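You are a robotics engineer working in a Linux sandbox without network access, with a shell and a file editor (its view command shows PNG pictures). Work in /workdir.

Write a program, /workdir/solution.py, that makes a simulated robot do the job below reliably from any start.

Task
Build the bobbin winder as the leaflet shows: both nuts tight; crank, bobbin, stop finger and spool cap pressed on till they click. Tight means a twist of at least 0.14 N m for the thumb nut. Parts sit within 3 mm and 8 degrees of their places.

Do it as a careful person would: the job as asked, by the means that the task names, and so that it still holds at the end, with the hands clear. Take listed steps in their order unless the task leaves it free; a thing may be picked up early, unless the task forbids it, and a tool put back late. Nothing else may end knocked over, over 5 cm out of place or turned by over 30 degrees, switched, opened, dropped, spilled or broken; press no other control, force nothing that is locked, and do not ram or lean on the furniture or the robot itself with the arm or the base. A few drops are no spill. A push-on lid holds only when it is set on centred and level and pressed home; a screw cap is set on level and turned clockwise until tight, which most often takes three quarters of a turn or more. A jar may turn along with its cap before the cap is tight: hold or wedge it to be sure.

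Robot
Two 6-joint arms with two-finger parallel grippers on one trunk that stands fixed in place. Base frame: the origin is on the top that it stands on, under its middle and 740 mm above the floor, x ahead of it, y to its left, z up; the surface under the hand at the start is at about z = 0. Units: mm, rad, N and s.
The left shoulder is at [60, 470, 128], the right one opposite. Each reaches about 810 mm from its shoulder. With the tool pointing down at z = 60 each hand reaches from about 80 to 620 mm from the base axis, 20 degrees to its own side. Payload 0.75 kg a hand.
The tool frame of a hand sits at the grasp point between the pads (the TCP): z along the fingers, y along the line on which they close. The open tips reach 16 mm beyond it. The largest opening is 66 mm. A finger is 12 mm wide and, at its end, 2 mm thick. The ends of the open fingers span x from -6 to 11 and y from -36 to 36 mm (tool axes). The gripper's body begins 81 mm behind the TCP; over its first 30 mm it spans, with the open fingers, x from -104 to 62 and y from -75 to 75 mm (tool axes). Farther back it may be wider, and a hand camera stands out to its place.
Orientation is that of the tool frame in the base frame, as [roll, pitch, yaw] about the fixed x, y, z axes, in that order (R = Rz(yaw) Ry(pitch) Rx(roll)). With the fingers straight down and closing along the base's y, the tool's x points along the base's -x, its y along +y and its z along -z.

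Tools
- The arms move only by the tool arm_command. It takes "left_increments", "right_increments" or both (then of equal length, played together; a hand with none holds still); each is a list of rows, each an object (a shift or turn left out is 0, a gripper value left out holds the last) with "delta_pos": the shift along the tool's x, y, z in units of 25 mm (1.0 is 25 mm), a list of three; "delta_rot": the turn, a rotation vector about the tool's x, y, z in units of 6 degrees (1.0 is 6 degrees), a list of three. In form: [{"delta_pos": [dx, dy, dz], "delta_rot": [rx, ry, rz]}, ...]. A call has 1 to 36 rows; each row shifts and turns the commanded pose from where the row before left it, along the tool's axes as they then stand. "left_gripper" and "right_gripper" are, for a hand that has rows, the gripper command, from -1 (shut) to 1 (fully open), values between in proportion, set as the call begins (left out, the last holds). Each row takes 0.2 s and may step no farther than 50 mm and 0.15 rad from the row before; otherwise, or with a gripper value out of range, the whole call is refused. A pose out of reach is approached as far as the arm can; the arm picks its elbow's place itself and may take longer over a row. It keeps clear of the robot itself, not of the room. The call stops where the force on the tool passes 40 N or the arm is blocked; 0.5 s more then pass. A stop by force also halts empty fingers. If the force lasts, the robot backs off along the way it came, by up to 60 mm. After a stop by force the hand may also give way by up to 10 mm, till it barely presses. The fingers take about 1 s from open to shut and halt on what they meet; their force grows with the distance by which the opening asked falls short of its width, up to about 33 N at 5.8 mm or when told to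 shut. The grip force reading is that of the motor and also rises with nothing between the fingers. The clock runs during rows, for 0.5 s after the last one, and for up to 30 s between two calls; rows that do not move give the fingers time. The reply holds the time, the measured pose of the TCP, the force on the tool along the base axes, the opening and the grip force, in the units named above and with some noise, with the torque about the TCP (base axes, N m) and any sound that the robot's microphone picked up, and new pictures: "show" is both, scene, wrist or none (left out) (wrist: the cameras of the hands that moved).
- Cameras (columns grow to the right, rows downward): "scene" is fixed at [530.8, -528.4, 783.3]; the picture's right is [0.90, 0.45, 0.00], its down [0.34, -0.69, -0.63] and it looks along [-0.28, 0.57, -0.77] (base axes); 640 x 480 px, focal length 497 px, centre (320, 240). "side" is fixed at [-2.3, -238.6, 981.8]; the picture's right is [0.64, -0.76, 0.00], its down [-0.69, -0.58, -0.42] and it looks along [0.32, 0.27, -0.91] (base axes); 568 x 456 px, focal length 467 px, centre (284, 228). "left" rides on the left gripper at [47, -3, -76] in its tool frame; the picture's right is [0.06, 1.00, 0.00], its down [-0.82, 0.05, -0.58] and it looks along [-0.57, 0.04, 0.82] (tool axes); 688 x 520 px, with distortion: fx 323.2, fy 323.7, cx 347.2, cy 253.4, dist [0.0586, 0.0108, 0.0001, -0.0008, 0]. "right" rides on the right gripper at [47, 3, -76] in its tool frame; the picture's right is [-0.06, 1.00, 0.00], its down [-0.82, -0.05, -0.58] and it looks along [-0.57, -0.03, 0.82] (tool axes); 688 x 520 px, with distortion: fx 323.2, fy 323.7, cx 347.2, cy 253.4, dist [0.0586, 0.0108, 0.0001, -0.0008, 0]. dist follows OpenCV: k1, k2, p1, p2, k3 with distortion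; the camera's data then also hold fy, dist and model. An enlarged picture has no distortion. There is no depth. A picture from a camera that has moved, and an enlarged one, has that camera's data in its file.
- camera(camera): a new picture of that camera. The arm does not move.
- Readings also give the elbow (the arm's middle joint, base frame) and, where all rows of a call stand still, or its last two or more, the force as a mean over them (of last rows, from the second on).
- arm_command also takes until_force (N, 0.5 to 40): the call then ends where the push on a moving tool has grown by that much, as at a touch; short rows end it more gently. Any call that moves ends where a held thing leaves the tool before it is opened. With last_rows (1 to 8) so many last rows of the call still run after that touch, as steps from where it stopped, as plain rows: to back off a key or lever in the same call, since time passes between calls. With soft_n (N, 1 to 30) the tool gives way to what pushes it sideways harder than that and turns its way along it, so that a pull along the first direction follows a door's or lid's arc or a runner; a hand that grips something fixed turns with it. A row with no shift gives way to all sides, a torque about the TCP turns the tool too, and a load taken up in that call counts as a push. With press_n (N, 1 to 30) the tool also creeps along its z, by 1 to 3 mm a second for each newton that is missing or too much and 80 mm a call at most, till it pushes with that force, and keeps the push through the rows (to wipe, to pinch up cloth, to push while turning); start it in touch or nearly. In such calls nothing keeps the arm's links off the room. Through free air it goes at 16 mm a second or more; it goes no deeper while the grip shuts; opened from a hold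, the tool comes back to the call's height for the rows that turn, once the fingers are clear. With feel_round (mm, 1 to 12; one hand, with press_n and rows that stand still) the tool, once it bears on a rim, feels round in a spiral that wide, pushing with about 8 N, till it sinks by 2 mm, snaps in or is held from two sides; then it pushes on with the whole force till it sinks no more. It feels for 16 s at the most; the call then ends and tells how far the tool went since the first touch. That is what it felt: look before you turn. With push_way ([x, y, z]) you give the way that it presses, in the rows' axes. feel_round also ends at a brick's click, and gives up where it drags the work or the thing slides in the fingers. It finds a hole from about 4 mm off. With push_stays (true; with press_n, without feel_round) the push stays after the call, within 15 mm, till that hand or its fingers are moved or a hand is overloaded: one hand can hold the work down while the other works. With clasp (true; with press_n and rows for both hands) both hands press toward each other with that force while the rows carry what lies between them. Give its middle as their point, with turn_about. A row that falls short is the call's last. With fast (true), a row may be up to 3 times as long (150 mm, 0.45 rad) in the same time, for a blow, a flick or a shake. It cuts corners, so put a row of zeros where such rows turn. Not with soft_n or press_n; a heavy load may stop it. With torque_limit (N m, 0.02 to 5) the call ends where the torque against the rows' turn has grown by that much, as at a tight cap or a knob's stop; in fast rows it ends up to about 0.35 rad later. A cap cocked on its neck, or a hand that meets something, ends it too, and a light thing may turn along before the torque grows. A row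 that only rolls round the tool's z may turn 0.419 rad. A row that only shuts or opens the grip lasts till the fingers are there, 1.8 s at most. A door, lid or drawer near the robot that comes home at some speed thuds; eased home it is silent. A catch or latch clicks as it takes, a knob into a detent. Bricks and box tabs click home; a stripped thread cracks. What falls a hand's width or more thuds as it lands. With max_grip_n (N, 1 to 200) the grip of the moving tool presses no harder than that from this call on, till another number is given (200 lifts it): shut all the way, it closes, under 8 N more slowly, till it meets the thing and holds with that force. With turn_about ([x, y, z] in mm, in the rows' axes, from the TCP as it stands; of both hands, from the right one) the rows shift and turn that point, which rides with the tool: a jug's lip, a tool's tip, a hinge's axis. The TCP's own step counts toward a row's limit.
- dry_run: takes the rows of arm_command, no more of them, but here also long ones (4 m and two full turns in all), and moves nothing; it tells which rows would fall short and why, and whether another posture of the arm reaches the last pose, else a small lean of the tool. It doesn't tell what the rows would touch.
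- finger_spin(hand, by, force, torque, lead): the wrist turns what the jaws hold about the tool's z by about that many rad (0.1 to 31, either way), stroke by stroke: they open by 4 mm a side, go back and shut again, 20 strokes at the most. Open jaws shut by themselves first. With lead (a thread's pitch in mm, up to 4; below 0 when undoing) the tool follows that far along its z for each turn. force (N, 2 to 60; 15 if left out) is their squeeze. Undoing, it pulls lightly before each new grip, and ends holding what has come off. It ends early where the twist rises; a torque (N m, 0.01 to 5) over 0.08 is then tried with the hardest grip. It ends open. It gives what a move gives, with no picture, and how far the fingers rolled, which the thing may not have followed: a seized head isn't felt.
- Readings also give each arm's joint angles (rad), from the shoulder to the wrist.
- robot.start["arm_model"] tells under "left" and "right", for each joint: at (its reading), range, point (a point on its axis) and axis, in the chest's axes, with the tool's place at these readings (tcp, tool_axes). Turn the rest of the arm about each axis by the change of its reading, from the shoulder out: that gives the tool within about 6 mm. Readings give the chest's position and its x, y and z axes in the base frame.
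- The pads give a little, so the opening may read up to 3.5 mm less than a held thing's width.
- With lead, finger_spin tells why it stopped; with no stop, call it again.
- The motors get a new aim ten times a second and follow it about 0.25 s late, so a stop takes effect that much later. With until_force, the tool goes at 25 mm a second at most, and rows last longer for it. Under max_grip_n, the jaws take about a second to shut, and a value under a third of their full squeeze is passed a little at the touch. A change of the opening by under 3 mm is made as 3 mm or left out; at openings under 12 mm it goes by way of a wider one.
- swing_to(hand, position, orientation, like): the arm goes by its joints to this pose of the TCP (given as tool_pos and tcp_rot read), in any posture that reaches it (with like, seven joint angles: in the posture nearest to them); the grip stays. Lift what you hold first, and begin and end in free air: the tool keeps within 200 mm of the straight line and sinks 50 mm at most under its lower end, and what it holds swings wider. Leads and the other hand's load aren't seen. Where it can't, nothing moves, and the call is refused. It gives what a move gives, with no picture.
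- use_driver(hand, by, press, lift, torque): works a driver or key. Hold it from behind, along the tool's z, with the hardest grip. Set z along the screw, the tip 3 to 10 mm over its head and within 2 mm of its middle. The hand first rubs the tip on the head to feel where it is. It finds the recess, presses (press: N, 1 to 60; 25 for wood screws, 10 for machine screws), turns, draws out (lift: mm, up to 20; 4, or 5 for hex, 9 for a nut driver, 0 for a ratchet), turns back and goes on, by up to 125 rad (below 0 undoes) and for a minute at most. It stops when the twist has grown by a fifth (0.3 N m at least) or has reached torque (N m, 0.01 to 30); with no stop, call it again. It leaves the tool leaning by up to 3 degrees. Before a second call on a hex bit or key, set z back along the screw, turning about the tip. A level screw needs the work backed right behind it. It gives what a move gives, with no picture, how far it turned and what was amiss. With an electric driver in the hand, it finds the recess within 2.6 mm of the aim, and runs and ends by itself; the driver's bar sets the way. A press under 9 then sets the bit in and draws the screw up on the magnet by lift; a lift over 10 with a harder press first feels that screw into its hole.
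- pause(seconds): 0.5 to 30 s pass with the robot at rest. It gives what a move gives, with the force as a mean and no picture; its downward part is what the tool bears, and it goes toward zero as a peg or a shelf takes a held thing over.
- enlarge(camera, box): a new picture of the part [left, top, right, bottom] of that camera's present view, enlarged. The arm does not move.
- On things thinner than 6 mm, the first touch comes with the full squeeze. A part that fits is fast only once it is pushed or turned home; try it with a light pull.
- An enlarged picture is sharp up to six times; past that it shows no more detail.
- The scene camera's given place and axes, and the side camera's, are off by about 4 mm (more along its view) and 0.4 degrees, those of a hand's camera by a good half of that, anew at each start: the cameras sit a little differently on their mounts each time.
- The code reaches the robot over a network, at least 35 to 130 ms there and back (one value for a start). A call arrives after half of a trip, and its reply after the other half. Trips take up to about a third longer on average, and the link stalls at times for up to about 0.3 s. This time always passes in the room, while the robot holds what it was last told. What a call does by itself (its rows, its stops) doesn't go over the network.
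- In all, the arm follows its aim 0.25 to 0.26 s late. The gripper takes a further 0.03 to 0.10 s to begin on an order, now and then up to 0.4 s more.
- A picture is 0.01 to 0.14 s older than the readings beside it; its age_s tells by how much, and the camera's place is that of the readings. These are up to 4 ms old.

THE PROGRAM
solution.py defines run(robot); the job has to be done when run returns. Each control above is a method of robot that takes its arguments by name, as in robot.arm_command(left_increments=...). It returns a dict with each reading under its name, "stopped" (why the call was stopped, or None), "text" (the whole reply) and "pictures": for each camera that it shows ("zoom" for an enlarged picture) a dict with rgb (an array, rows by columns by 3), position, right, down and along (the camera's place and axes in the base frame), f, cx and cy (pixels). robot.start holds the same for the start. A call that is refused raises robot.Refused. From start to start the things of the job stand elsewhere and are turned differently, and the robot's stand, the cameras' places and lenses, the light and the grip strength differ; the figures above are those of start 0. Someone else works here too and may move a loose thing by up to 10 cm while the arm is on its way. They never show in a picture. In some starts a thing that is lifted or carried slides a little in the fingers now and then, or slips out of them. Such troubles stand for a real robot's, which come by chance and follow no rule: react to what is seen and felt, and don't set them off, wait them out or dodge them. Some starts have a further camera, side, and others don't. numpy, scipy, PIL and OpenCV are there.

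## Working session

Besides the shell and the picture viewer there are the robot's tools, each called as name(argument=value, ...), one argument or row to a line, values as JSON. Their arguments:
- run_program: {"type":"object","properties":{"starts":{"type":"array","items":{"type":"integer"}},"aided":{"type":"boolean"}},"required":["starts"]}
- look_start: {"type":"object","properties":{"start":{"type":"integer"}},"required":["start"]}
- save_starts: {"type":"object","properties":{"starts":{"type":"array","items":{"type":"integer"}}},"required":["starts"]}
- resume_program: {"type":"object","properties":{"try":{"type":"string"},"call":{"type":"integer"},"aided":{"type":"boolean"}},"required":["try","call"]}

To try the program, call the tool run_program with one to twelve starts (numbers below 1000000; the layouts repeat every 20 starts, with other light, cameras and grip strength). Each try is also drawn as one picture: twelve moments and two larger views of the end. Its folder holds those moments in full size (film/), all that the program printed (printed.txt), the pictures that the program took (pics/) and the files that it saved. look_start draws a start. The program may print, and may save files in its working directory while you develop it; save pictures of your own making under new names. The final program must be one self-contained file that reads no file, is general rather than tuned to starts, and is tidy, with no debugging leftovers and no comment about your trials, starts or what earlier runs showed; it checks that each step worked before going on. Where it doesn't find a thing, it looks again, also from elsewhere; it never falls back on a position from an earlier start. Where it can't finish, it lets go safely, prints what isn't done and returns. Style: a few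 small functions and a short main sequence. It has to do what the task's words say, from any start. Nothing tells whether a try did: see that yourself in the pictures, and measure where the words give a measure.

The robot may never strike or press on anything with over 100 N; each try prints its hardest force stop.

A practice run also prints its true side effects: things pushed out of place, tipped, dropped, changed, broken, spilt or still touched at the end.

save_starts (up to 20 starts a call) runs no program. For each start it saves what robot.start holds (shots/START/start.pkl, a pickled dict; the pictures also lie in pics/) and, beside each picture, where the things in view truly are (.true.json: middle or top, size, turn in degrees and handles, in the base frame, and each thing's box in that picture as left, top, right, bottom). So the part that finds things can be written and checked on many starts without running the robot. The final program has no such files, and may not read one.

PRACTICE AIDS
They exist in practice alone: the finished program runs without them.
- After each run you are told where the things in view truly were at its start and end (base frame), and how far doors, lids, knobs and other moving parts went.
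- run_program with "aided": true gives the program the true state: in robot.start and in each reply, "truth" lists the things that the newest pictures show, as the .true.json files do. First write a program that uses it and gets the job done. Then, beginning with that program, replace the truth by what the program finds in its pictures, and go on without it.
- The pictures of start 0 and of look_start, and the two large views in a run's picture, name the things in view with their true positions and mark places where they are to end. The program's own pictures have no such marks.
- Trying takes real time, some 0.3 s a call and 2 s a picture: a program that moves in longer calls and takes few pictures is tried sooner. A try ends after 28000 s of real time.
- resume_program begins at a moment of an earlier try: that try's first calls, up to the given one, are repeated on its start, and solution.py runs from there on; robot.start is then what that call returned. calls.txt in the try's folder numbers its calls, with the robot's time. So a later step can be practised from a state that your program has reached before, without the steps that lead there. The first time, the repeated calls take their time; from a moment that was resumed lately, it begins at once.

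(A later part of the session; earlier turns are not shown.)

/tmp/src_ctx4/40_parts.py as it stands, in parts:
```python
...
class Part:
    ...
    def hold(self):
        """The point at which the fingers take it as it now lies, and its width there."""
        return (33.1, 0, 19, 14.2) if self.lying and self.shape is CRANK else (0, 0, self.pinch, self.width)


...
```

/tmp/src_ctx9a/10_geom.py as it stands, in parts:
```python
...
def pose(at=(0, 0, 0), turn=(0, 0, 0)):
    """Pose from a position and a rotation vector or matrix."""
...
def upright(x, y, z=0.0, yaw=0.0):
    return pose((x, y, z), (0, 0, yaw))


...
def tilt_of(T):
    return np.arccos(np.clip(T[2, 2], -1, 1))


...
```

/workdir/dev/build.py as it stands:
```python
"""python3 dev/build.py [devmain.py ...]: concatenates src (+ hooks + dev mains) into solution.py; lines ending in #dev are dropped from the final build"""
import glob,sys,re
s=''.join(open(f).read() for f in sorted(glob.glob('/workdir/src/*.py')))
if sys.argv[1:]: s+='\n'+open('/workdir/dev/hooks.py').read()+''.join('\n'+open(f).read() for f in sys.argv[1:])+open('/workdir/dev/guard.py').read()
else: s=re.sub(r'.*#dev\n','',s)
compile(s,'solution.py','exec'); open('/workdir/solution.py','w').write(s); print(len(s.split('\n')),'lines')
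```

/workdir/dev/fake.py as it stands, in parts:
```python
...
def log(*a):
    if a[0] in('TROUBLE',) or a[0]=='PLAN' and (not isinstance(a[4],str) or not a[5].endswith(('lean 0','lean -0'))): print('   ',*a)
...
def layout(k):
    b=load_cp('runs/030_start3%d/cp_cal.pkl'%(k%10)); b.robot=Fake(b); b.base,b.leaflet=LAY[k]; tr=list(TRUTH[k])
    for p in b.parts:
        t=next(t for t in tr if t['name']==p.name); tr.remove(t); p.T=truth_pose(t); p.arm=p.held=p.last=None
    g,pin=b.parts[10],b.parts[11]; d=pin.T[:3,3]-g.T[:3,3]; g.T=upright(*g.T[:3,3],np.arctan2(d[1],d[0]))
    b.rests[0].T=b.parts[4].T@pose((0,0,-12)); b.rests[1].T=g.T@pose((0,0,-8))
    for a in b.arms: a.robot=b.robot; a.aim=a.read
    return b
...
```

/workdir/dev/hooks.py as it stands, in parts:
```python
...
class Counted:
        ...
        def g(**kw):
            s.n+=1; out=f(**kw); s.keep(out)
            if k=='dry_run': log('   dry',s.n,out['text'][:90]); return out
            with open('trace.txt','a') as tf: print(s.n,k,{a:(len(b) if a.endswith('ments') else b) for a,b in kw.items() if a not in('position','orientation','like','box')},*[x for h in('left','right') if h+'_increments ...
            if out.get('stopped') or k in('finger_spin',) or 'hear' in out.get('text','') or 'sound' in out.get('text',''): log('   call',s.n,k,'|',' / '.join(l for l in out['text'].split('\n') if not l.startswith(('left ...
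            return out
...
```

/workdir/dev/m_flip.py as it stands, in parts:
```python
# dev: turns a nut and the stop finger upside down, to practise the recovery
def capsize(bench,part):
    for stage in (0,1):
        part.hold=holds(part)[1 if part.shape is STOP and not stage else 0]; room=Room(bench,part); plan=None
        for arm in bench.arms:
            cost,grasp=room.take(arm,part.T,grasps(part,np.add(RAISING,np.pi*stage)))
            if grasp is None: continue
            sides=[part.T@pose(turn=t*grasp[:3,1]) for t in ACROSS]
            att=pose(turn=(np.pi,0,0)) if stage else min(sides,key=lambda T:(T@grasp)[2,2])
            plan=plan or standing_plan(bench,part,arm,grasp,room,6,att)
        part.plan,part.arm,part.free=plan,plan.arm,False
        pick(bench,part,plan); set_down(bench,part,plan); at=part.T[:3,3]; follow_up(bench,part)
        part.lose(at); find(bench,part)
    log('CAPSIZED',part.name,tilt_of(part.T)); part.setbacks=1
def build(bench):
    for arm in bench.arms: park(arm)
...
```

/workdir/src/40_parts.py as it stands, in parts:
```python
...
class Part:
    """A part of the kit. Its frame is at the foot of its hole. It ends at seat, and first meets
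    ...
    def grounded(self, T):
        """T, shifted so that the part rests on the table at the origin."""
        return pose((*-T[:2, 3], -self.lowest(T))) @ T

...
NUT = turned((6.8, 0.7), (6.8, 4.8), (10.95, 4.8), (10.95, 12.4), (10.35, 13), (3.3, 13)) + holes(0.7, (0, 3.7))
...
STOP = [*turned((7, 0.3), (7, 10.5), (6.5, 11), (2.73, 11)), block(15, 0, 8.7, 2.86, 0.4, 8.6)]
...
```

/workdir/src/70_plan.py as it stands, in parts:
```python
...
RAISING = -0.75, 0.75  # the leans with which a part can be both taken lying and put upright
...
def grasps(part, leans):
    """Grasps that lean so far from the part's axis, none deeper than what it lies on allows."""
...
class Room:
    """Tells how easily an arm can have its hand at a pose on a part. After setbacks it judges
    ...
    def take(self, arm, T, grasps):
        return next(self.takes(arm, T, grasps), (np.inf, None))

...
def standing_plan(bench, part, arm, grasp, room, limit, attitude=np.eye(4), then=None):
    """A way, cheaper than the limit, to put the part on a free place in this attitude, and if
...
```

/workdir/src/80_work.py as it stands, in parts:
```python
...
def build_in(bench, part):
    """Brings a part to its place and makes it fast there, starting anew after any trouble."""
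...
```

run_program(
  starts=[80,85,87],
)

```text
start 80: the program ran to its end; ended at 266 s after 146 calls; force stops 0; side effects: none; picture: runs/045_start80/film.png
truly, at the start (base frame, mm): drive wheel middle [409.0, -213.0, 24.0], turned -56.0 degrees; idler hub middle [338.0, 364.0, 7.0], turned 83.0 degrees; rubber tyre middle [362.0, 229.0, 5.0], turned -157.0 degrees; spindle middle [430.0, 352.0, 23.0], turned 24.0 degrees; bridge plate middle [338.0, -53.0, 16.0], turned -100.0 degrees; spool pin middle [296.0, 150.0, 49.0], turned -89.0 degrees; felt pad middle [294.0, 254.0, 20.0], turned -89.0 degrees; thread spool middle [203.0, 394.0, 26.0], turned -97.0 degrees; thread guide middle [295.0, 202.0, 32.0], turned -89.0 degrees; thumb nut middle [481.0, -251.0, 7.0], turned 100.0 degrees; thumb nut middle [267.0, -340.0, 7.0], turned 145.0 degrees; crank middle [185.0, -277.0, 8.0], turned 6.0 degrees; bobbin middle [325.0, 68.0, 6.0], turned 76.0 degrees; stop finger middle [277.0, -193.0, 6.0], turned -72.0 degrees; spool cap middle [59.0, -181.0, 6.0], turned -130.0 degrees; pin rest middle [295.0, 202.0, 13.0], turned -89.0 degrees
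truly, at the end (base frame, mm): drive wheel middle [409.0, -213.0, 24.0], turned -56.0 degrees; idler hub middle [338.0, 364.0, 7.0], turned 83.0 degrees; rubber tyre middle [362.0, 229.0, 5.0], turned -157.0 degrees; spindle middle [430.0, 352.0, 23.0], turned 24.0 degrees; bridge plate middle [338.0, -53.0, 16.0], turned -100.0 degrees; spool pin middle [296.0, 150.0, 49.0], turned -89.0 degrees; felt pad middle [294.0, 254.0, 20.0], turned -89.0 degrees; thread spool middle [203.0, 394.0, 26.0], turned -97.0 degrees; thread guide middle [295.0, 202.0, 32.0], turned -89.0 degrees; thumb nut middle [481.0, -251.0, 7.0], turned 100.0 degrees; thumb nut middle [264.0, -297.0, 11.0], turned -90.0 degrees; crank middle [185.0, -277.0, 8.0], turned 6.0 degrees; bobbin middle [325.0, 68.0, 6.0], turned 76.0 degrees; stop finger middle [109.0, 58.0, 6.0], turned 17.0 degrees; spool cap middle [59.0, -181.0, 6.0], turned -130.0 degrees; winder base middle [220.0, -20.0, 29.0], turned -90.0 degrees

start 85: the program ran to its end; ended at 213 s after 117 calls; force stops 0; side effects: none; picture: runs/045_start85/film.png
truly, at the start (base frame, mm): drive wheel middle [154.0, -146.0, 24.0], turned -42.0 degrees; idler hub middle [110.0, 215.0, 7.0], turned -63.0 degrees; rubber tyre middle [366.0, 39.0, 5.0], turned -74.0 degrees; spindle middle [447.0, 327.0, 23.0], turned -20.0 degrees; bridge plate middle [451.0, -52.0, 16.0], turned -102.0 degrees; spool pin middle [246.0, 121.0, 49.0], turned -118.0 degrees; felt pad middle [295.0, 213.0, 20.0], turned -118.0 degrees; thread spool middle [252.0, 340.0, 26.0], turned -132.0 degrees; thread guide middle [270.0, 167.0, 32.0], turned -118.0 degrees; thumb nut middle [371.0, -157.0, 7.0], turned 141.0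 degrees; thumb nut middle [351.0, -269.0, 7.0], turned -50.0 degrees; crank middle [414.0, -374.0, 8.0], turned 126.0 degrees; bobbin middle [369.0, 170.0, 6.0], turned -102.0 degrees; stop finger middle [152.0, -353.0, 6.0], turned -44.0 degrees; spool cap middle [209.0, -273.0, 6.0], turned 122.0 degrees; pin rest middle [270.0, 167.0, 13.0], turned -118.0 degrees
truly, at the end (base frame, mm): drive wheel middle [154.0, -146.0, 24.0], turned -42.0 degrees; idler hub middle [110.0, 215.0, 7.0], turned -63.0 degrees; rubber tyre middle [366.0, 39.0, 5.0], turned -74.0 degrees; spindle middle [447.0, 327.0, 23.0], turned -20.0 degrees; bridge plate middle [451.0, -52.0, 16.0], turned -102.0 degrees; spool pin middle [246.0, 121.0, 49.0], turned -118.0 degrees; felt pad middle [295.0, 213.0, 20.0], turned -118.0 degrees; thread spool middle [252.0, 340.0, 26.0], turned -132.0 degrees; thread guide middle [270.0, 167.0, 32.0], turned -118.0 degrees; thumb nut middle [371.0, -157.0, 7.0], turned 141.0 degrees; thumb nut middle [306.0, -238.0, 11.0], turned 90.0 degrees; crank middle [414.0, -374.0, 8.0], turned 126.0 degrees; bobbin middle [369.0, 170.0, 6.0], turned -102.0 degrees; stop finger middle [152.0, -353.0, 6.0], turned -44.0 degrees; spool cap middle [209.0, -273.0, 6.0], turned 122.0 degrees; winder base middle [270.0, -70.0, 29.0], turned -90.0 degrees

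start 87: the program ran to its end; ended at 251 s after 127 calls; force stops 0; side effects: none; picture: runs/045_start87/film.png
truly, at the start (base frame, mm): drive wheel middle [273.0, -411.0, 24.0], turned -28.0 degrees; idler hub middle [461.0, 238.0, 7.0], turned 114.0 degrees; rubber tyre middle [205.0, 328.0, 5.0], turned -120.0 degrees; spindle middle [326.0, 246.0, 23.0], turned -100.0 degrees; bridge plate middle [383.0, 69.0, 16.0], turned -87.0 degrees; spool pin middle [394.0, 209.0, 49.0], turned -92.0 degrees; felt pad middle [398.0, 313.0, 20.0], turned -92.0 degrees; thread spool middle [463.0, 437.0, 26.0], turned -65.0 degrees; thread guide middle [396.0, 261.0, 32.0], turned -92.0 degrees; thumb nut middle [150.0, -71.0, 7.0], turned 68.0 degrees; thumb nut middle [382.0, -239.0, 7.0], turned 37.0 degrees; crank middle [216.0, -213.0, 8.0], turned -85.0 degrees; bobbin middle [259.0, 250.0, 6.0], turned -51.0 degrees; stop finger middle [98.0, -298.0, 6.0], turned 23.0 degrees; spool cap middle [402.0, -77.0, 6.0], turned -22.0 degrees; winder base middle [270.0, 30.0, 29.0], turned -90.0 degrees
truly, at the end (base frame, mm): drive wheel middle [273.0, -411.0, 24.0], turned -28.0 degrees; idler hub middle [461.0, 238.0, 7.0], turned 114.0 degrees; rubber tyre middle [205.0, 328.0, 5.0], turned -120.0 degrees; spindle middle [326.0, 246.0, 23.0], turned -100.0 degrees; bridge plate middle [383.0, 69.0, 16.0], turned -87.0 degrees; spool pin middle [394.0, 209.0, 49.0], turned -92.0 degrees; felt pad middle [398.0, 313.0, 20.0], turned -92.0 degrees; thread spool middle [463.0, 437.0, 26.0], turned -65.0 degrees; thread guide middle [396.0, 261.0, 32.0], turned -92.0 degrees; thumb nut middle [162.0, -83.0, 11.0], turned 59.0 degrees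; thumb nut middle [382.0, -239.0, 7.0], turned 37.0 degrees; crank middle [216.0, -213.0, 8.0], turned -85.0 degrees; bobbin middle [259.0, 250.0, 6.0], turned -51.0 degrees; stop finger middle [98.0, -298.0, 6.0], turned 23.0 degrees; spool cap middle [402.0, -77.0, 6.0], turned -22.0 degrees; pin rest middle [396.0, 261.0, 13.0], turned -92.0 degrees
```

```bash
cd /workdir && for d in $(ls -d runs/* | tail -3); do echo $d; sed -n '/CHECKPOINT found/,$p' $d/log.txt | cut -c1-130 | sed 's/  */ /g' | grep -v "^ base\|^ stroke\|^ press z\|^ dry\|^ grasp\|^ held\|^ down\|^ engage" | head -48; done
```

```text
runs/045_start80
CHECKPOINT found 79 clock 154.0 17:07:43 cpu 56
 seen 87 [-0.17 2.49 -0.3 0.1 0.08 0. ] score 0.87 share 0.87
 set down [ 1.36 -0.91 0.27 0.09 -0.1 0.37] [-2.5 -1.7 12.3]
 found thumb nut 0.55 [ 261.67 -295.67 13.35] tilt 90
FAILED AttributeError("'NoneType' object has no attribute 'arm'")
 seen 117 [ 1.08 0.73 0.01 -0.14 0.03 -0.54] score 0.80 share 0.86
 set down [-0.8 0.66 2.4 0.25 -0.41 -0.43] [-1.3 -7.9 8. ]
 found stop finger 0.77 [100.47 61.95 7.46] tilt 90
CRASH Traceback (most recent call last):
 File "solution.py", line 2038, in run
 try: _run(robot)
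 ~~~~^^^^^^^
 File "solution.py", line 1936, in run
 attempt(build, bench)
 ~~~~~~~^^^^^^^^^^^^^^
 File "solution.py", line 1926, in attempt
 step(bench, *arguments)
 ~~~~^^^^^^^^^^^^^^^^^^^
 File "solution.py", line 2034, in build
 capsize(bench,stop); build_in(bench,stop); log('RECOVERED')
 ~~~~~~~^^^^^^^^^^^^
 File "solution.py", line 2014, in capsize
 part.plan,part.arm,part.free=plan,plan.arm,False
 ^^^^^^^^
AttributeError: 'NoneType' object has no attribute 'arm'

runs/045_start85
CHECKPOINT found 80 clock 153.1 17:07:55 cpu 63
 seen 87 [ 1.55 1.32 -1.6 -0.07 -0.09 0. ] score 0.89 share 0.87
 set down [-1.24 0.05 0.89 0.18 -0.85 0.34] [-2.3 -4.4 6.6]
 found thumb nut 0.51 [ 298.88 -235.53 13. ] tilt 90
FAILED AttributeError("'NoneType' object has no attribute 'arm'")
CRASH Traceback (most recent call last):
 File "solution.py", line 2038, in run
 try: _run(robot)
 ~~~~^^^^^^^
 File "solution.py", line 1936, in run
 attempt(build, bench)
 ~~~~~~~^^^^^^^^^^^^^^
 File "solution.py", line 1926, in attempt
 step(bench, *arguments)
 ~~~~^^^^^^^^^^^^^^^^^^^
 File "solution.py", line 2034, in build
 capsize(bench,stop); build_in(bench,stop); log('RECOVERED')
 ~~~~~~~^^^^^^^^^^^^
 File "solution.py", line 2014, in capsize
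 part.plan,part.arm,part.free=plan,plan.arm,False
 ^^^^^^^^
AttributeError: 'NoneType' object has no attribute 'arm'

runs/045_start87
CHECKPOINT found 89 clock 184.6 17:08:41 cpu 87
 seen 96 [-0.92 2.08 -0.42 -0.07 -0.22 -0. ] score 0.84 share 0.86
 set down [ 3.09 1.82 1.04 0.79 -0.21 -0.41] [-1.2 -4.4 9.3]
 found thumb nut 0.54 [161.97 -75.99 13.28] tilt 90
FAILED AttributeError("'NoneType' object has no attribute 'arm'")
CRASH Traceback (most recent call last):
 File "solution.py", line 2038, in run
 try: _run(robot)
 ~~~~^^^^^^^
 File "solution.py", line 1936, in run
 attempt(build, bench)
 ~~~~~~~^^^^^^^^^^^^^^
 File "solution.py", line 1926, in attempt
 step(bench, *arguments)
 ~~~~^^^^^^^^^^^^^^^^^^^
 File "solution.py", line 2034, in build
 capsize(bench,stop); build_in(bench,stop); log('RECOVERED')
 ~~~~~~~^^^^^^^^^^^^
 File "solution.py", line 2014, in capsize
 part.plan,part.arm,part.free=plan,plan.arm,False
 ^^^^^^^^
AttributeError: 'NoneType' object has no attribute 'arm'
```

```bash
cd /workdir && export OMP_NUM_THREADS=1 && cat > /tmp/t14.py <<'EOF'
__name__='x'
exec(open('dev/fake.py').read())
rng=np.random.default_rng(1)
for k in (0,5,7,12):
  for i in (5,9):
    b=layout(k); p=b.parts[i]; p.touched=True
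    p.T=upright(*p.T[:2,3],0,rng.uniform(0,6.3))@p.grounded(pose(turn=(np.pi,0,0))); print(k,p.name,p.T[:3,3]); t=time.time()
    try: build_in(b,p); print('  ok %.0fs'%(time.time()-t))
    except Failure as e: print('FAIL',e)
EOF
timeout 500 python3 -W ignore /tmp/t14.py 2>&1 | cut -c1-120 | uniq | head -60
```

```text
0 thumb nut [ 481. -251.   13.]
    PLAN thumb nut right 0 [ 320.   -220.     10.93] yaw 305 305 lean 137
    PLAN thumb nut right 21 [ 240.   -220.     -0.69] yaw 305 210 lean 43
  ok 5s
0 stop finger [ 285.08 -190.37   11.  ]
    PLAN stop finger right 0 [ 80.   -60.     6.76] yaw 253 223 lean 137
    PLAN stop finger right 22 [  60.   -120.      6.76] yaw 43 43 lean 72
    PLAN stop finger right 44 [120.  -80.   -0.3] yaw 223 210 lean 43
  ok 6s
5 thumb nut [ 371. -157.   13.]
    PLAN thumb nut right 0 [ 360.   -160.     10.93] yaw 82 262 lean 137
    PLAN thumb nut right 21 [ 320.   -220.     -0.69] yaw 82 330 lean 43
  ok 4s
5 stop finger [ 157.9  -346.89   11.  ]
    PLAN stop finger right 0 [ 180.   -220.      6.76] yaw 72 162 lean 137
    PLAN stop finger right 21 [ 180.   -220.      6.76] yaw 342 162 lean 90
    PLAN stop finger right 42 [ 180.  -220.    -0.3] yaw 162 180 lean 43
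  ok 5s
7 thumb nut [150. -71.  13.]
    PLAN thumb nut right 0 [160.   -80.    10.93] yaw 83 293 lean 137
    PLAN thumb nut right 21 [180.   -80.    -0.69] yaw 113 90 lean 43
  ok 4s
7 stop finger [  94.68 -290.18   11.  ]
    PLAN stop finger right 0 [160.     0.     6.76] yaw 63 123 lean 137
    PLAN stop finger right 21 [100.   -20.     6.76] yaw 123 3 lean 90
    PLAN stop finger right 42 [160.   40.   -0.3] yaw 183 150 lean 43
  ok 5s
12 thumb nut [356. -19.  13.]
    PLAN thumb nut right 0 [ 360.   -100.     10.93] yaw 329 179 lean 137
    PLAN thumb nut right 21 [ 360.   -120.     -0.69] yaw 179 180 lean 43
  ok 6s
12 stop finger [ 339.28 -244.09   11.  ]
    PLAN stop finger right 0 [ 320.   -240.      6.76] yaw 238 28 lean 137
    PLAN stop finger right 21 [ 320.   -240.      6.76] yaw 28 118 lean 90
    PLAN stop finger right 42 [ 320.  -240.    -0.3] yaw 298 240 lean 43
  ok 7s
```

```bash
cd /workdir && python3 - <<'EOF'
s=open('dev/m_flip.py').read()
s=s.replace("; room=Room(bench,part); plan=None","; plan=None\n        if stage or part.shape is STOP: part.hold=part.hold._replace(point=(part.hold.point[0],0,8 if part.shape is NUT else 5.5),cramped=False)\n        room=Room(bench,part)")
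s=s.replace("grasps(part,np.add(RAISING,np.pi*stage)))","[g@pose((0,0,-1.5*(stage or part.shape is STOP)*(1 if stage else 2))) for g in grasps(part,np.add(RAISING,np.pi*stage))])")
s=s.replace("    for stage in (0,1):\n","    for stage in (0,1,1):\n        if tilt_of(part.T)>3: break\n").replace("        part.plan,part.arm,part.free=plan","        if plan is None: plan=standing_plan(bench,part,bench.arms[0],*side(bench,part,room))\n        flipped=abs(plan.goal[2,2]+1)<.01\n        part.plan,part.arm,part.free=plan")
s=s.replace("find(bench,part)\n    log('CAPS","find(bench,part)\n        if flipped: break\n    log('CAPS")
s=s.replace("def capsize","def side(bench,part,room):\n    g=room.take(bench.arms[0],part.T,grasps(part,(-1.57,1.57)))[1]; return g,room,6,part.T,grasps(part,np.add(RAISING,np.pi))\ndef capsize")
open('dev/m_flip.py','w').write(s)
EOF
cat > /tmp/t15.py <<'EOF'
__name__='x'
exec(open('dev/fake.py').read()); exec(open('dev/m_flip.py').read())
def find(b,p): 
    if p.T is None: p.T=p.was
def lose(s,at): s.was=s.T; s.T=None
Part.lose=lose
for k in (0,5,7):
  for i in (5,9):
    b=layout(k); p=b.parts[i]
    try: capsize(b,p); print(k,p.name,tilt_of(p.T))
    except Exception as e: print(k,p.name,repr(e))
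EOF
OMP_NUM_THREADS=1 python3 -W ignore /tmp/t15.py;  python3 dev/build.py dev/m_flip.py
```

```text
0 thumb nut 3.141592653589793
0 stop finger 3.141592653589793
5 thumb nut 3.141592653589793
5 stop finger 3.141592653589793
7 thumb nut 3.141592653589793
7 stop finger 3.141592653589793
2049 lines
```

```bash
cd /workdir && ls runs | tail -8 && wc -l solution.py src/* && cat dev/m_flip.py
```

```text
041_start86
041_start87
042_start74
043_start74
044_start74
045_start80
045_start85
045_start87
  2048 solution.py
    11 src/00_head.py
    64 src/10_geom.py
   126 src/20_shapes.py
   154 src/30_view.py
   150 src/40_parts.py
   320 src/50_arm.py
    98 src/55_bench.py
   128 src/60_calib.py
   169 src/70_plan.py
   243 src/75_find.py
   478 src/80_work.py
  3989 total
# dev: turns a nut and the stop finger upside down, to practise the recovery
def side(bench,part,room):
    g=room.take(bench.arms[0],part.T,grasps(part,(-1.57,1.57)))[1]; return g,room,6,part.T,grasps(part,np.add(RAISING,np.pi))
def capsize(bench,part):
    for stage in (0,1,1):
        if tilt_of(part.T)>3: break
        part.hold=holds(part)[1 if part.shape is STOP and not stage else 0]; plan=None
        if stage or part.shape is STOP: part.hold=part.hold._replace(point=(part.hold.point[0],0,8 if part.shape is NUT else 5.5),cramped=False)
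        room=Room(bench,part)
        for arm in bench.arms:
            cost,grasp=room.take(arm,part.T,[g@pose((0,0,-1.5*(stage or part.shape is STOP)*(1 if stage else 2))) for g in grasps(part,np.add(RAISING,np.pi*stage))])
            if grasp is None: continue
            sides=[part.T@pose(turn=t*grasp[:3,1]) for t in ACROSS]
            att=pose(turn=(np.pi,0,0)) if stage else min(sides,key=lambda T:(T@grasp)[2,2])
            plan=plan or standing_plan(bench,part,arm,grasp,room,6,att)
        if plan is None: plan=standing_plan(bench,part,bench.arms[0],*side(bench,part,room))
        flipped=abs(plan.goal[2,2]+1)<.01
        part.plan,part.arm,part.free=plan,plan.arm,False
        pick(bench,part,plan); set_down(bench,part,plan); at=part.T[:3,3]; follow_up(bench,part)
        part.lose(at); find(bench,part)
        if flipped: break
    log('CAPSIZED',part.name,tilt_of(part.T)); part.setbacks=1
def build(bench):
    for arm in bench.arms: park(arm)
    bench.base, bench.leaflet = calibrate(bench.arms)
    survey(bench); checkpoint(bench,'found')
    nut,stop=bench.parts[5],bench.parts[9]
    try:
        capsize(bench,nut)
        for _ in range(6):
            try:
                find(bench,nut)
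                if tilt_of(nut.T)<.2: break
                fetch(bench,nut)
            except Trouble as e: log('TROUBLE',e)
            if nut.arm: follow_up(bench,nut)
        nut.lose(nut.T[:3,3]); find(bench,nut); log('RIGHTED',tilt_of(nut.T))
    except Exception as e: log('FAILED',repr(e))
    capsize(bench,stop); build_in(bench,stop); log('RECOVERED')
```

run_program(
  starts=[80,85,87],
)

```text
start 80: the program ran to its end; ended at 438 s after 253 calls; force stops 0; side effects: none; picture: runs/046_start80/film.png
truly, at the start (base frame, mm): drive wheel middle [409.0, -213.0, 24.0], turned -56.0 degrees; idler hub middle [338.0, 364.0, 7.0], turned 83.0 degrees; rubber tyre middle [362.0, 229.0, 5.0], turned -157.0 degrees; spindle middle [430.0, 352.0, 23.0], turned 24.0 degrees; bridge plate middle [338.0, -53.0, 16.0], turned -100.0 degrees; spool pin middle [296.0, 150.0, 49.0], turned -89.0 degrees; felt pad middle [294.0, 254.0, 20.0], turned -89.0 degrees; thread spool middle [203.0, 394.0, 26.0], turned -97.0 degrees; thread guide middle [295.0, 202.0, 32.0], turned -89.0 degrees; thumb nut middle [481.0, -251.0, 7.0], turned 100.0 degrees; thumb nut middle [267.0, -340.0, 7.0], turned 145.0 degrees; crank middle [185.0, -277.0, 8.0], turned 6.0 degrees; bobbin middle [325.0, 68.0, 6.0], turned 76.0 degrees; stop finger middle [277.0, -193.0, 6.0], turned -72.0 degrees; spool cap middle [59.0, -181.0, 6.0], turned -130.0 degrees; pin rest middle [295.0, 202.0, 13.0], turned -89.0 degrees
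truly, at the end (base frame, mm): drive wheel middle [409.0, -213.0, 24.0], turned -56.0 degrees; idler hub middle [338.0, 364.0, 7.0], turned 83.0 degrees; rubber tyre middle [362.0, 229.0, 5.0], turned -157.0 degrees; spindle middle [430.0, 352.0, 23.0], turned 24.0 degrees; bridge plate middle [338.0, -53.0, 16.0], turned -100.0 degrees; spool pin middle [296.0, 150.0, 49.0], turned -89.0 degrees; felt pad middle [294.0, 254.0, 20.0], turned -89.0 degrees; thread spool middle [203.0, 394.0, 26.0], turned -97.0 degrees; thread guide middle [295.0, 202.0, 32.0], turned -89.0 degrees; thumb nut middle [481.0, -251.0, 7.0], turned 100.0 degrees; thumb nut middle [254.0, -281.0, 7.0], turned 165.0 degrees; crank middle [185.0, -277.0, 8.0], turned 6.0 degrees; bobbin middle [325.0, 68.0, 6.0], turned 76.0 degrees; stop finger middle [130.0, 57.0, 6.0], turned 18.0 degrees; spool cap middle [59.0, -181.0, 6.0], turned -130.0 degrees; winder base middle [220.0, -20.0, 29.0], turned -90.0 degrees

start 85: the program ran to its end; ended at 390 s after 232 calls; force stops 0; side effects: none; picture: runs/046_start85/film.png
truly, at the start (base frame, mm): drive wheel middle [154.0, -146.0, 24.0], turned -42.0 degrees; idler hub middle [110.0, 215.0, 7.0], turned -63.0 degrees; rubber tyre middle [366.0, 39.0, 5.0], turned -74.0 degrees; spindle middle [447.0, 327.0, 23.0], turned -20.0 degrees; bridge plate middle [451.0, -52.0, 16.0], turned -102.0 degrees; spool pin middle [246.0, 121.0, 49.0], turned -118.0 degrees; felt pad middle [295.0, 213.0, 20.0], turned -118.0 degrees; thread spool middle [252.0, 340.0, 26.0], turned -132.0 degrees; thread guide middle [270.0, 167.0, 32.0], turned -118.0 degrees; thumb nut middle [371.0, -157.0, 7.0], turned 141.0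 degrees; thumb nut middle [351.0, -269.0, 7.0], turned -50.0 degrees; crank middle [414.0, -374.0, 8.0], turned 126.0 degrees; bobbin middle [369.0, 170.0, 6.0], turned -102.0 degrees; stop finger middle [152.0, -353.0, 6.0], turned -44.0 degrees; spool cap middle [209.0, -273.0, 6.0], turned 122.0 degrees; pin rest middle [270.0, 167.0, 13.0], turned -118.0 degrees
truly, at the end (base frame, mm): drive wheel middle [154.0, -146.0, 24.0], turned -42.0 degrees; idler hub middle [110.0, 215.0, 7.0], turned -63.0 degrees; rubber tyre middle [366.0, 39.0, 5.0], turned -74.0 degrees; spindle middle [447.0, 327.0, 23.0], turned -20.0 degrees; bridge plate middle [451.0, -52.0, 16.0], turned -102.0 degrees; spool pin middle [246.0, 121.0, 49.0], turned -118.0 degrees; felt pad middle [295.0, 213.0, 20.0], turned -118.0 degrees; thread spool middle [252.0, 340.0, 26.0], turned -132.0 degrees; thread guide middle [270.0, 167.0, 32.0], turned -118.0 degrees; thumb nut middle [371.0, -157.0, 7.0], turned 141.0 degrees; thumb nut middle [260.0, -243.0, 7.0], turned -41.0 degrees; crank middle [414.0, -374.0, 8.0], turned 126.0 degrees; bobbin middle [369.0, 170.0, 6.0], turned -102.0 degrees; stop finger middle [152.0, -353.0, 6.0], turned -44.0 degrees; spool cap middle [209.0, -273.0, 6.0], turned 122.0 degrees; winder base middle [270.0, -70.0, 29.0], turned -90.0 degrees

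start 87: the program ran to its end; ended at 564 s after 321 calls; force stops 0; side effects: none; picture: runs/046_start87/film.png
truly, at the start (base frame, mm): drive wheel middle [273.0, -411.0, 24.0], turned -28.0 degrees; idler hub middle [461.0, 238.0, 7.0], turned 114.0 degrees; rubber tyre middle [205.0, 328.0, 5.0], turned -120.0 degrees; spindle middle [326.0, 246.0, 23.0], turned -100.0 degrees; bridge plate middle [383.0, 69.0, 16.0], turned -87.0 degrees; spool pin middle [394.0, 209.0, 49.0], turned -92.0 degrees; felt pad middle [398.0, 313.0, 20.0], turned -92.0 degrees; thread spool middle [463.0, 437.0, 26.0], turned -65.0 degrees; thread guide middle [396.0, 261.0, 32.0], turned -92.0 degrees; thumb nut middle [150.0, -71.0, 7.0], turned 68.0 degrees; thumb nut middle [382.0, -239.0, 7.0], turned 37.0 degrees; crank middle [216.0, -213.0, 8.0], turned -85.0 degrees; bobbin middle [259.0, 250.0, 6.0], turned -51.0 degrees; stop finger middle [98.0, -298.0, 6.0], turned 23.0 degrees; spool cap middle [402.0, -77.0, 6.0], turned -22.0 degrees; winder base middle [270.0, 30.0, 29.0], turned -90.0 degrees
truly, at the end (base frame, mm): drive wheel middle [273.0, -411.0, 24.0], turned -28.0 degrees; idler hub middle [461.0, 238.0, 7.0], turned 114.0 degrees; rubber tyre middle [205.0, 328.0, 5.0], turned -120.0 degrees; spindle middle [326.0, 246.0, 23.0], turned -100.0 degrees; bridge plate middle [383.0, 69.0, 16.0], turned -87.0 degrees; spool pin middle [394.0, 209.0, 49.0], turned -92.0 degrees; felt pad middle [398.0, 313.0, 20.0], turned -92.0 degrees; thread spool middle [463.0, 437.0, 26.0], turned -65.0 degrees; thread guide middle [396.0, 261.0, 32.0], turned -92.0 degrees; thumb nut middle [212.0, -121.0, 7.0], turned 75.0 degrees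; thumb nut middle [382.0, -239.0, 7.0], turned 37.0 degrees; crank middle [216.0, -213.0, 8.0], turned -85.0 degrees; bobbin middle [259.0, 250.0, 6.0], turned -51.0 degrees; stop finger middle [161.0, 14.0, 6.0], turned -122.0 degrees; spool cap middle [402.0, -77.0, 6.0], turned -22.0 degrees; winder base middle [270.0, 30.0, 29.0], turned -90.0 degrees
```

```bash
cd /workdir && for s in 80 85 87; do echo == $s; sed -n '/CHECKPOINT found/,$p' runs/046_start$s/log.txt | cut -c1-220; cat runs/046_start$s/printed.txt | tail -5; done
```

```text
== 80
CHECKPOINT found 79 clock 156.3 17:38:28 cpu 58
   dry 80 every row is in reach
  seen 87 [-0.2   2.17 -0.34  0.04  0.1  -0.  ] score 0.87 share 0.87
  grasp [ 0.88  1.03 -0.32  0.61 -0.4  -0.23] width 20.8
  held 98 [ 0.24 -0.08  0.02 -0.01 -0.38  0.  ] tilt 90.3 share 0.85 0.85 pinch [ 3.27 -0.05 11.87]
  set down [ 0.17 -1.56  0.23  0.18 -0.11  0.18] [-1.5 -1.7 10.2]
  found thumb nut 0.57 [ 260.85 -311.7    13.53] tilt 90
   dry 112 every row is in reach
  seen 117 [-3.2   1.44  1.07 -0.01  0.95 -0.16] score 0.56 share 0.63
  grasp [-0.09  0.17 -0.79  0.26 -0.05 -0.27] width 20.1
  held 128 [-0.44 -0.14  0.81  0.1   0.7   0.  ] tilt 179.7 share 0.73 0.72 pinch [ 1.95 -0.14 14.97]
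  set down [ 0.44  0.99  1.3   0.49  0.14 -0.23] [ 1.3 -1.7 18.2]
  found thumb nut 0.90 [ 257.51 -300.3    10.34] tilt 180
CAPSIZED thumb nut 3.1395277671744433
PLAN thumb nut right 143 [ 260.   -300.     10.89] yaw 195 345 lean 137
  seen 148 [ 2.39  1.51  1.5   0.41 -0.46  0.  ] score 0.65 share 0.74
  grasp [ 0.59  1.43  0.44  0.52 -0.19 -0.04] width 0.0
TROUBLE the fingers missed the thumb nut
PLAN thumb nut right 158 [ 260.   -280.     10.78] yaw 0 180 lean 137
  seen 163 [-11.87  -2.47  -0.73  -0.02   0.37  -0.  ] score 0.81 share 0.75
  grasp [-0.46  0.57  0.22 -0.18  1.04  0.22] width 20.5
  held 175 [ 0.89 -0.03 -0.44  0.   -0.78  0.02] tilt 88.4 share 0.75 0.74 pinch [ 1.72 -0.03 15.92]
  set down [-0.84 -1.38 -0.77  0.02  0.02  0.11] [-3.  -5.1 11.6]
   dry 185 every row is in reach
PLAN thumb nut right 185 [ 260.   -280.     -0.69] yaw 180 180 lean 43
  seen 190 [-1.66  1.12  3.55  0.   -0.72 -0.21] score 0.60 share 0.77
  grasp [-0.44 -0.33 -1.21 -1.52 -0.98  0.51] width 20.5
  held 205 [-1.32 -0.06  0.92 -0.07  0.21 -0.  ] tilt 0.2 share 0.87 0.87 pinch [ 1.32 -0.06 13.69]
  set down [-1.01  1.4   1.37  0.57 -0.03 -0.12] [-0.9 -2.6 13. ]
  found thumb nut 0.70 [ 257.89 -279.64    0.36] tilt 0
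RIGHTED 0.0014369079093395263
  seen 224 [ 0.68  0.65  0.15 -0.12  0.   -0.43] score 0.79 share 0.86
  grasp [-1.58  0.81 -1.15  0.22  0.36 -0.01] width 29.7
  held 237 [ 0.67  0.03  0.13  0.36  0.33 -0.06] tilt 89.4 share 0.85 0.85 pinch [ 3.11  0.05 15.14]
  set down [-1.01  0.37  0.81  0.12 -1.07 -1.  ] [-1.6 -4.8  9.3]
  found stop finger 0.77 [120.53  60.71   7.5 ] tilt 90
CRASH Traceback (most recent call last):
  File "solution.py", line 2046, in run
    try: _run(robot)
         ~~~~^^^^^^^
  File "solution.py", line 1936, in run
    attempt(build, bench)
    ~~~~~~~^^^^^^^^^^^^^^
  File "solution.py", line 1926, in attempt
    step(bench, *arguments)
    ~~~~^^^^^^^^^^^^^^^^^^^
  File "solution.py", line 2042, in build
    capsize(bench,stop); build_in(bench,stop); log('RECOVERED')
    ~~~~~~~^^^^^^^^^^^^
  File "solution.py", line 2020, in capsize
    flipped=abs(plan.goal[2,2]+1)<.01
                ^^^^^^^^^
AttributeError: 'NoneType' object has no attribute 'goal'

== 85
CHECKPOINT found 79 clock 154.5 17:38:28 cpu 64
  seen 86 [ 1.12  1.   -1.44 -0.09 -0.04 -0.  ] score 0.90 share 0.87
  grasp [-2.17  0.13 -1.48 -0.7   0.26 -0.22] width 20.6
  held 98 [ 0.33 -0.03  0.32 -0.1  -0.37  0.04] tilt 90.2 share 0.85 0.85 pinch [ 1.66 -0.05  9.27]
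  set down [-1.42 -1.26  0.95  0.46  0.16 -0.18] [ 1.9 -1.8 10.5]
  found thumb nut 0.60 [ 298.69 -243.76   12.68] tilt 90
  seen 118 [-3.45  1.16  2.3   0.05  0.86 -0.13] score 0.56 share 0.71
  grasp [-0.25 -0.42  0.21 -0.17 -0.29 -0.12] width 20.1
  held 135 [-0.11 -0.05  1.2  -0.08  0.27 -0.  ] tilt 179.8 share 0.80 0.80 pinch [ 1.56 -0.03 16.21]
  set down [-0.42 -0.1   2.08  0.62  0.08 -0.34] [-3.7 -3.  12. ]
  found thumb nut 0.88 [ 276.33 -240.45   10.17] tilt 180
CAPSIZED thumb nut 3.1394723281373764
PLAN thumb nut right 148 [ 260.   -240.     10.89] yaw 15 195 lean 137
  seen 153 [-0.14  0.1  -4.36 -0.2  -0.14  0.  ] score 0.87 share 0.79
  grasp [ 2.18  1.62  4.82  0.35 -0.9   0.3 ] width 20.8
  held 163 [ 0.39 -0.26 -0.43 -0.31  6.65 -0.02] tilt 96.3 share 0.77 0.81 pinch [ 1.94 -0.22 22.3 ]
  set down [-0.35 -0.88 -0.59  0.12  0.91  0.05] [-3.9 -3.6 10.9]
PLAN thumb nut right 172 [ 260.   -240.     10.89] yaw 195 15 lean 90
  seen 177 [ 4.55  5.24  4.15 -0.05  0.13  0.06] score 0.60 share 0.73
  grasp [-1.26 -0.78 -1.38 -0.36 -0.2   0.4 ] width 20.2
  held 189 [-0.32  0.04  1.66 -0.   -0.14 -0.  ] tilt 89.9 share 0.82 0.83 pinch [ 2.78  0.05 13.46]
  set down [ 1.35  0.39  2.35  0.78 -0.4  -0.12] [-4.8 -4.5 14. ]
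PLAN thumb nut right 197 [ 260.   -240.     -0.69] yaw 15 165 lean 43
  seen 202 [ 3.16 -2.31  2.62 -0.04  0.14  0.08] score 0.61 share 0.81
  grasp [-0.47 -0.42 -0.56  0.29  0.24 -0.25] width 20.6
  held 214 [ 0.3  -0.11  0.52 -0.11  0.08 -0.  ] tilt 0.2 share 0.89 0.89 pinch [ 1.98 -0.1  12.95]
  set down [ 0.02 -0.1   1.98  0.36 -0.1  -0.11] [-2.6 -3.3 13.3]
  found thumb nut 0.66 [ 258.78 -240.23    0.09] tilt 0
RIGHTED 0.0019231096800270844
   dry 229 right hand would fall short: row 4 (row 4: the arm would meet the robot's body; short by 6
   dry 230 right hand would fall short: row 4 (row 4: the arm would meet the robot's body; short by 4
   dry 231 right hand would fall short: row 4 (row 4: the arm would meet the robot's body; short by 9
   dry 232 right hand would fall short: row 4 (row 4: the arm would meet the robot's body; short by 4
CRASH Traceback (most recent call last):
  File "solution.py", line 2046, in run
    try: _run(robot)
         ~~~~^^^^^^^
  File "solution.py", line 1936, in run
    attempt(build, bench)
    ~~~~~~~^^^^^^^^^^^^^^
  File "solution.py", line 1926, in attempt
    step(bench, *arguments)
    ~~~~^^^^^^^^^^^^^^^^^^^
  File "solution.py", line 2042, in build
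    capsize(bench,stop); build_in(bench,stop); log('RECOVERED')
    ~~~~~~~^^^^^^^^^^^^
  File "solution.py", line 2020, in capsize
    flipped=abs(plan.goal[2,2]+1)<.01
                ^^^^^^^^^
AttributeError: 'NoneType' object has no attribute 'goal'

== 87
CHECKPOINT found 89 clock 190.9 17:39:25 cpu 94
  seen 96 [-0.99  1.88 -0.34 -0.08 -0.13 -0.  ] score 0.84 share 0.86
  grasp [-0.73 -1.49 -0.56 -0.88  0.18  0.14] width 20.6
  held 107 [ 0.47  0.02  0.02  0.04 -0.03  0.01] tilt 89.8 share 0.85 0.81 pinch [1.32 0.02 9.81]
  set down [ 1.81  0.55  1.08  0.57  0.23 -0.56] [-3.5 -5.3  9.4]
  found thumb nut 0.56 [160.79 -77.47  13.3 ] tilt 90
  seen 131 [ 0.14 -0.73  0.38  0.23  0.38 -0.09] score 0.62 share 0.82
  grasp [-1.19  0.11 -1.15  0.14 -0.16  0.02] width 20.6
  held 148 [ 0.48  0.14  0.89 -0.   -0.28  0.  ] tilt 89.6 share 0.88 0.89 pinch [ 3.24  0.13 12.99]
  set down [ 0.93 -0.77  2.27  0.43 -0.09  0.17] [-2.6 -5.3 10. ]
  found thumb nut 0.52 [184.18 -79.14  12.49] tilt 90
  seen 171 [ 0.31 -0.82 -0.65 -0.88 -0.01  1.04] score 0.61 share 0.78
  grasp [-0.35 -0.19  0.03  0.18 -0.31 -0.36] width 20.6
  held 183 [ 0.43 -0.05  0.52 -0.02 -0.55  0.01] tilt 179.4 share 0.82 0.82 pinch [ 2.18 -0.04 15.05]
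  set down [ 1.32  0.99  0.97  0.17 -0.07  0.19] [-0.5 -6.1  8.8]
  found thumb nut 0.86 [201.58 -99.32  11.04] tilt 180
CAPSIZED thumb nut 3.138903225006754
PLAN thumb nut right 198 [ 200.   -100.     10.98] yaw 315 345 lean 137
  seen 203 [-1.53  1.48  1.83  0.37  0.2  -0.  ] score 0.66 share 0.80
  grasp [-0.74  1.96  1.18  0.59 -0.29  0.19] width 0.0
TROUBLE the fingers missed the thumb nut
PLAN thumb nut right 212 [ 200.   -100.     10.93] yaw 315 345 lean 137
  seen 217 [ 14.71 -13.18   2.49   0.3    0.04  -0.  ] score 0.66 share 0.77
  grasp [-1.46  1.72  0.75  0.61 -0.19  0.43] width 0.0
TROUBLE the fingers missed the thumb nut
  found thumb nut 0.88 [ 222.27 -118.77   10.14] tilt 180
PLAN thumb nut right 232 [ 220.   -120.     10.93] yaw 150 120 lean 137
  seen 237 [ 1.74 -0.17  2.72 -0.22 -0.32  0.  ] score 0.74 share 0.78
  grasp [-0.01  0.88 -0.19  0.42 -0.21 -0.1 ] width 20.3
  held 248 [ 1.04  0.12 -0.33  0.01 -0.56  0.  ] tilt 90.1 share 0.80 0.79 pinch [ 2.88  0.12 16.23]
  set down [ 0.71  0.25  2.44 -0.1  -0.42 -0.38] [-1.3 -5.3  5.4]
PLAN thumb nut right 257 [ 220.   -120.     -0.69] yaw 300 150 lean 43
  seen 262 [ 1.79 -2.05  2.96  0.21  0.11 -0.57] score 0.51 share 0.81
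  grasp [-0.61  0.63 -0.05  0.34  0.56  0.25] width 20.3
  held 275 [-0.36  0.1   1.05 -0.04 -1.85  0.01] tilt 1.4 share 0.88 0.88 pinch [ 0.92  0.07 13.38]
  set down [ 0.22  1.05  2.76  0.4  -0.35  0.1 ] [-2.2 -5.5  9.3]
  found thumb nut 0.67 [ 218.6  -118.03    0.65] tilt 0
RIGHTED 0.000791880096637483
   dry 290 every row is in reach
  seen 295 [ 1.11  1.2   1.05 -0.16 -0.18  0.09] score 0.79 share 0.83
  grasp [ 0.09  1.42  0.39  0.5  -0.26  0.1 ] width 29.6
  held 305 [ 0.36 -0.07 -0.03 -1.55 -0.33 -1.23] tilt 89.8 share 0.88 0.88 pinch [ 2.92 -0.1  17.36]
   SHORT 306 ["right hand out of reach, approached as far as the arm can: row 4 (row 4: the arm would meet the robot's body; short by 8.0 mm and 0.017 rad)"]
  set down [-1.39  0.49  0.7   0.56  0.28 -0.18] [  0.6 -14.8   1.9]
  found stop finger 0.73 [175.92  22.88   7.05] tilt 90
CRASH Traceback (most recent call last):
  File "solution.py", line 2046, in run
    try: _run(robot)
         ~~~~^^^^^^^
  File "solution.py", line 1936, in run
    attempt(build, bench)
    ~~~~~~~^^^^^^^^^^^^^^
  File "solution.py", line 1926, in attempt
    step(bench, *arguments)
    ~~~~^^^^^^^^^^^^^^^^^^^
  File "solution.py", line 2042, in build
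    capsize(bench,stop); build_in(bench,stop); log('RECOVERED')
    ~~~~~~~^^^^^^^^^^^^
  File "solution.py", line 2020, in capsize
    flipped=abs(plan.goal[2,2]+1)<.01
                ^^^^^^^^^
AttributeError: 'NoneType' object has no attribute 'goal'
```

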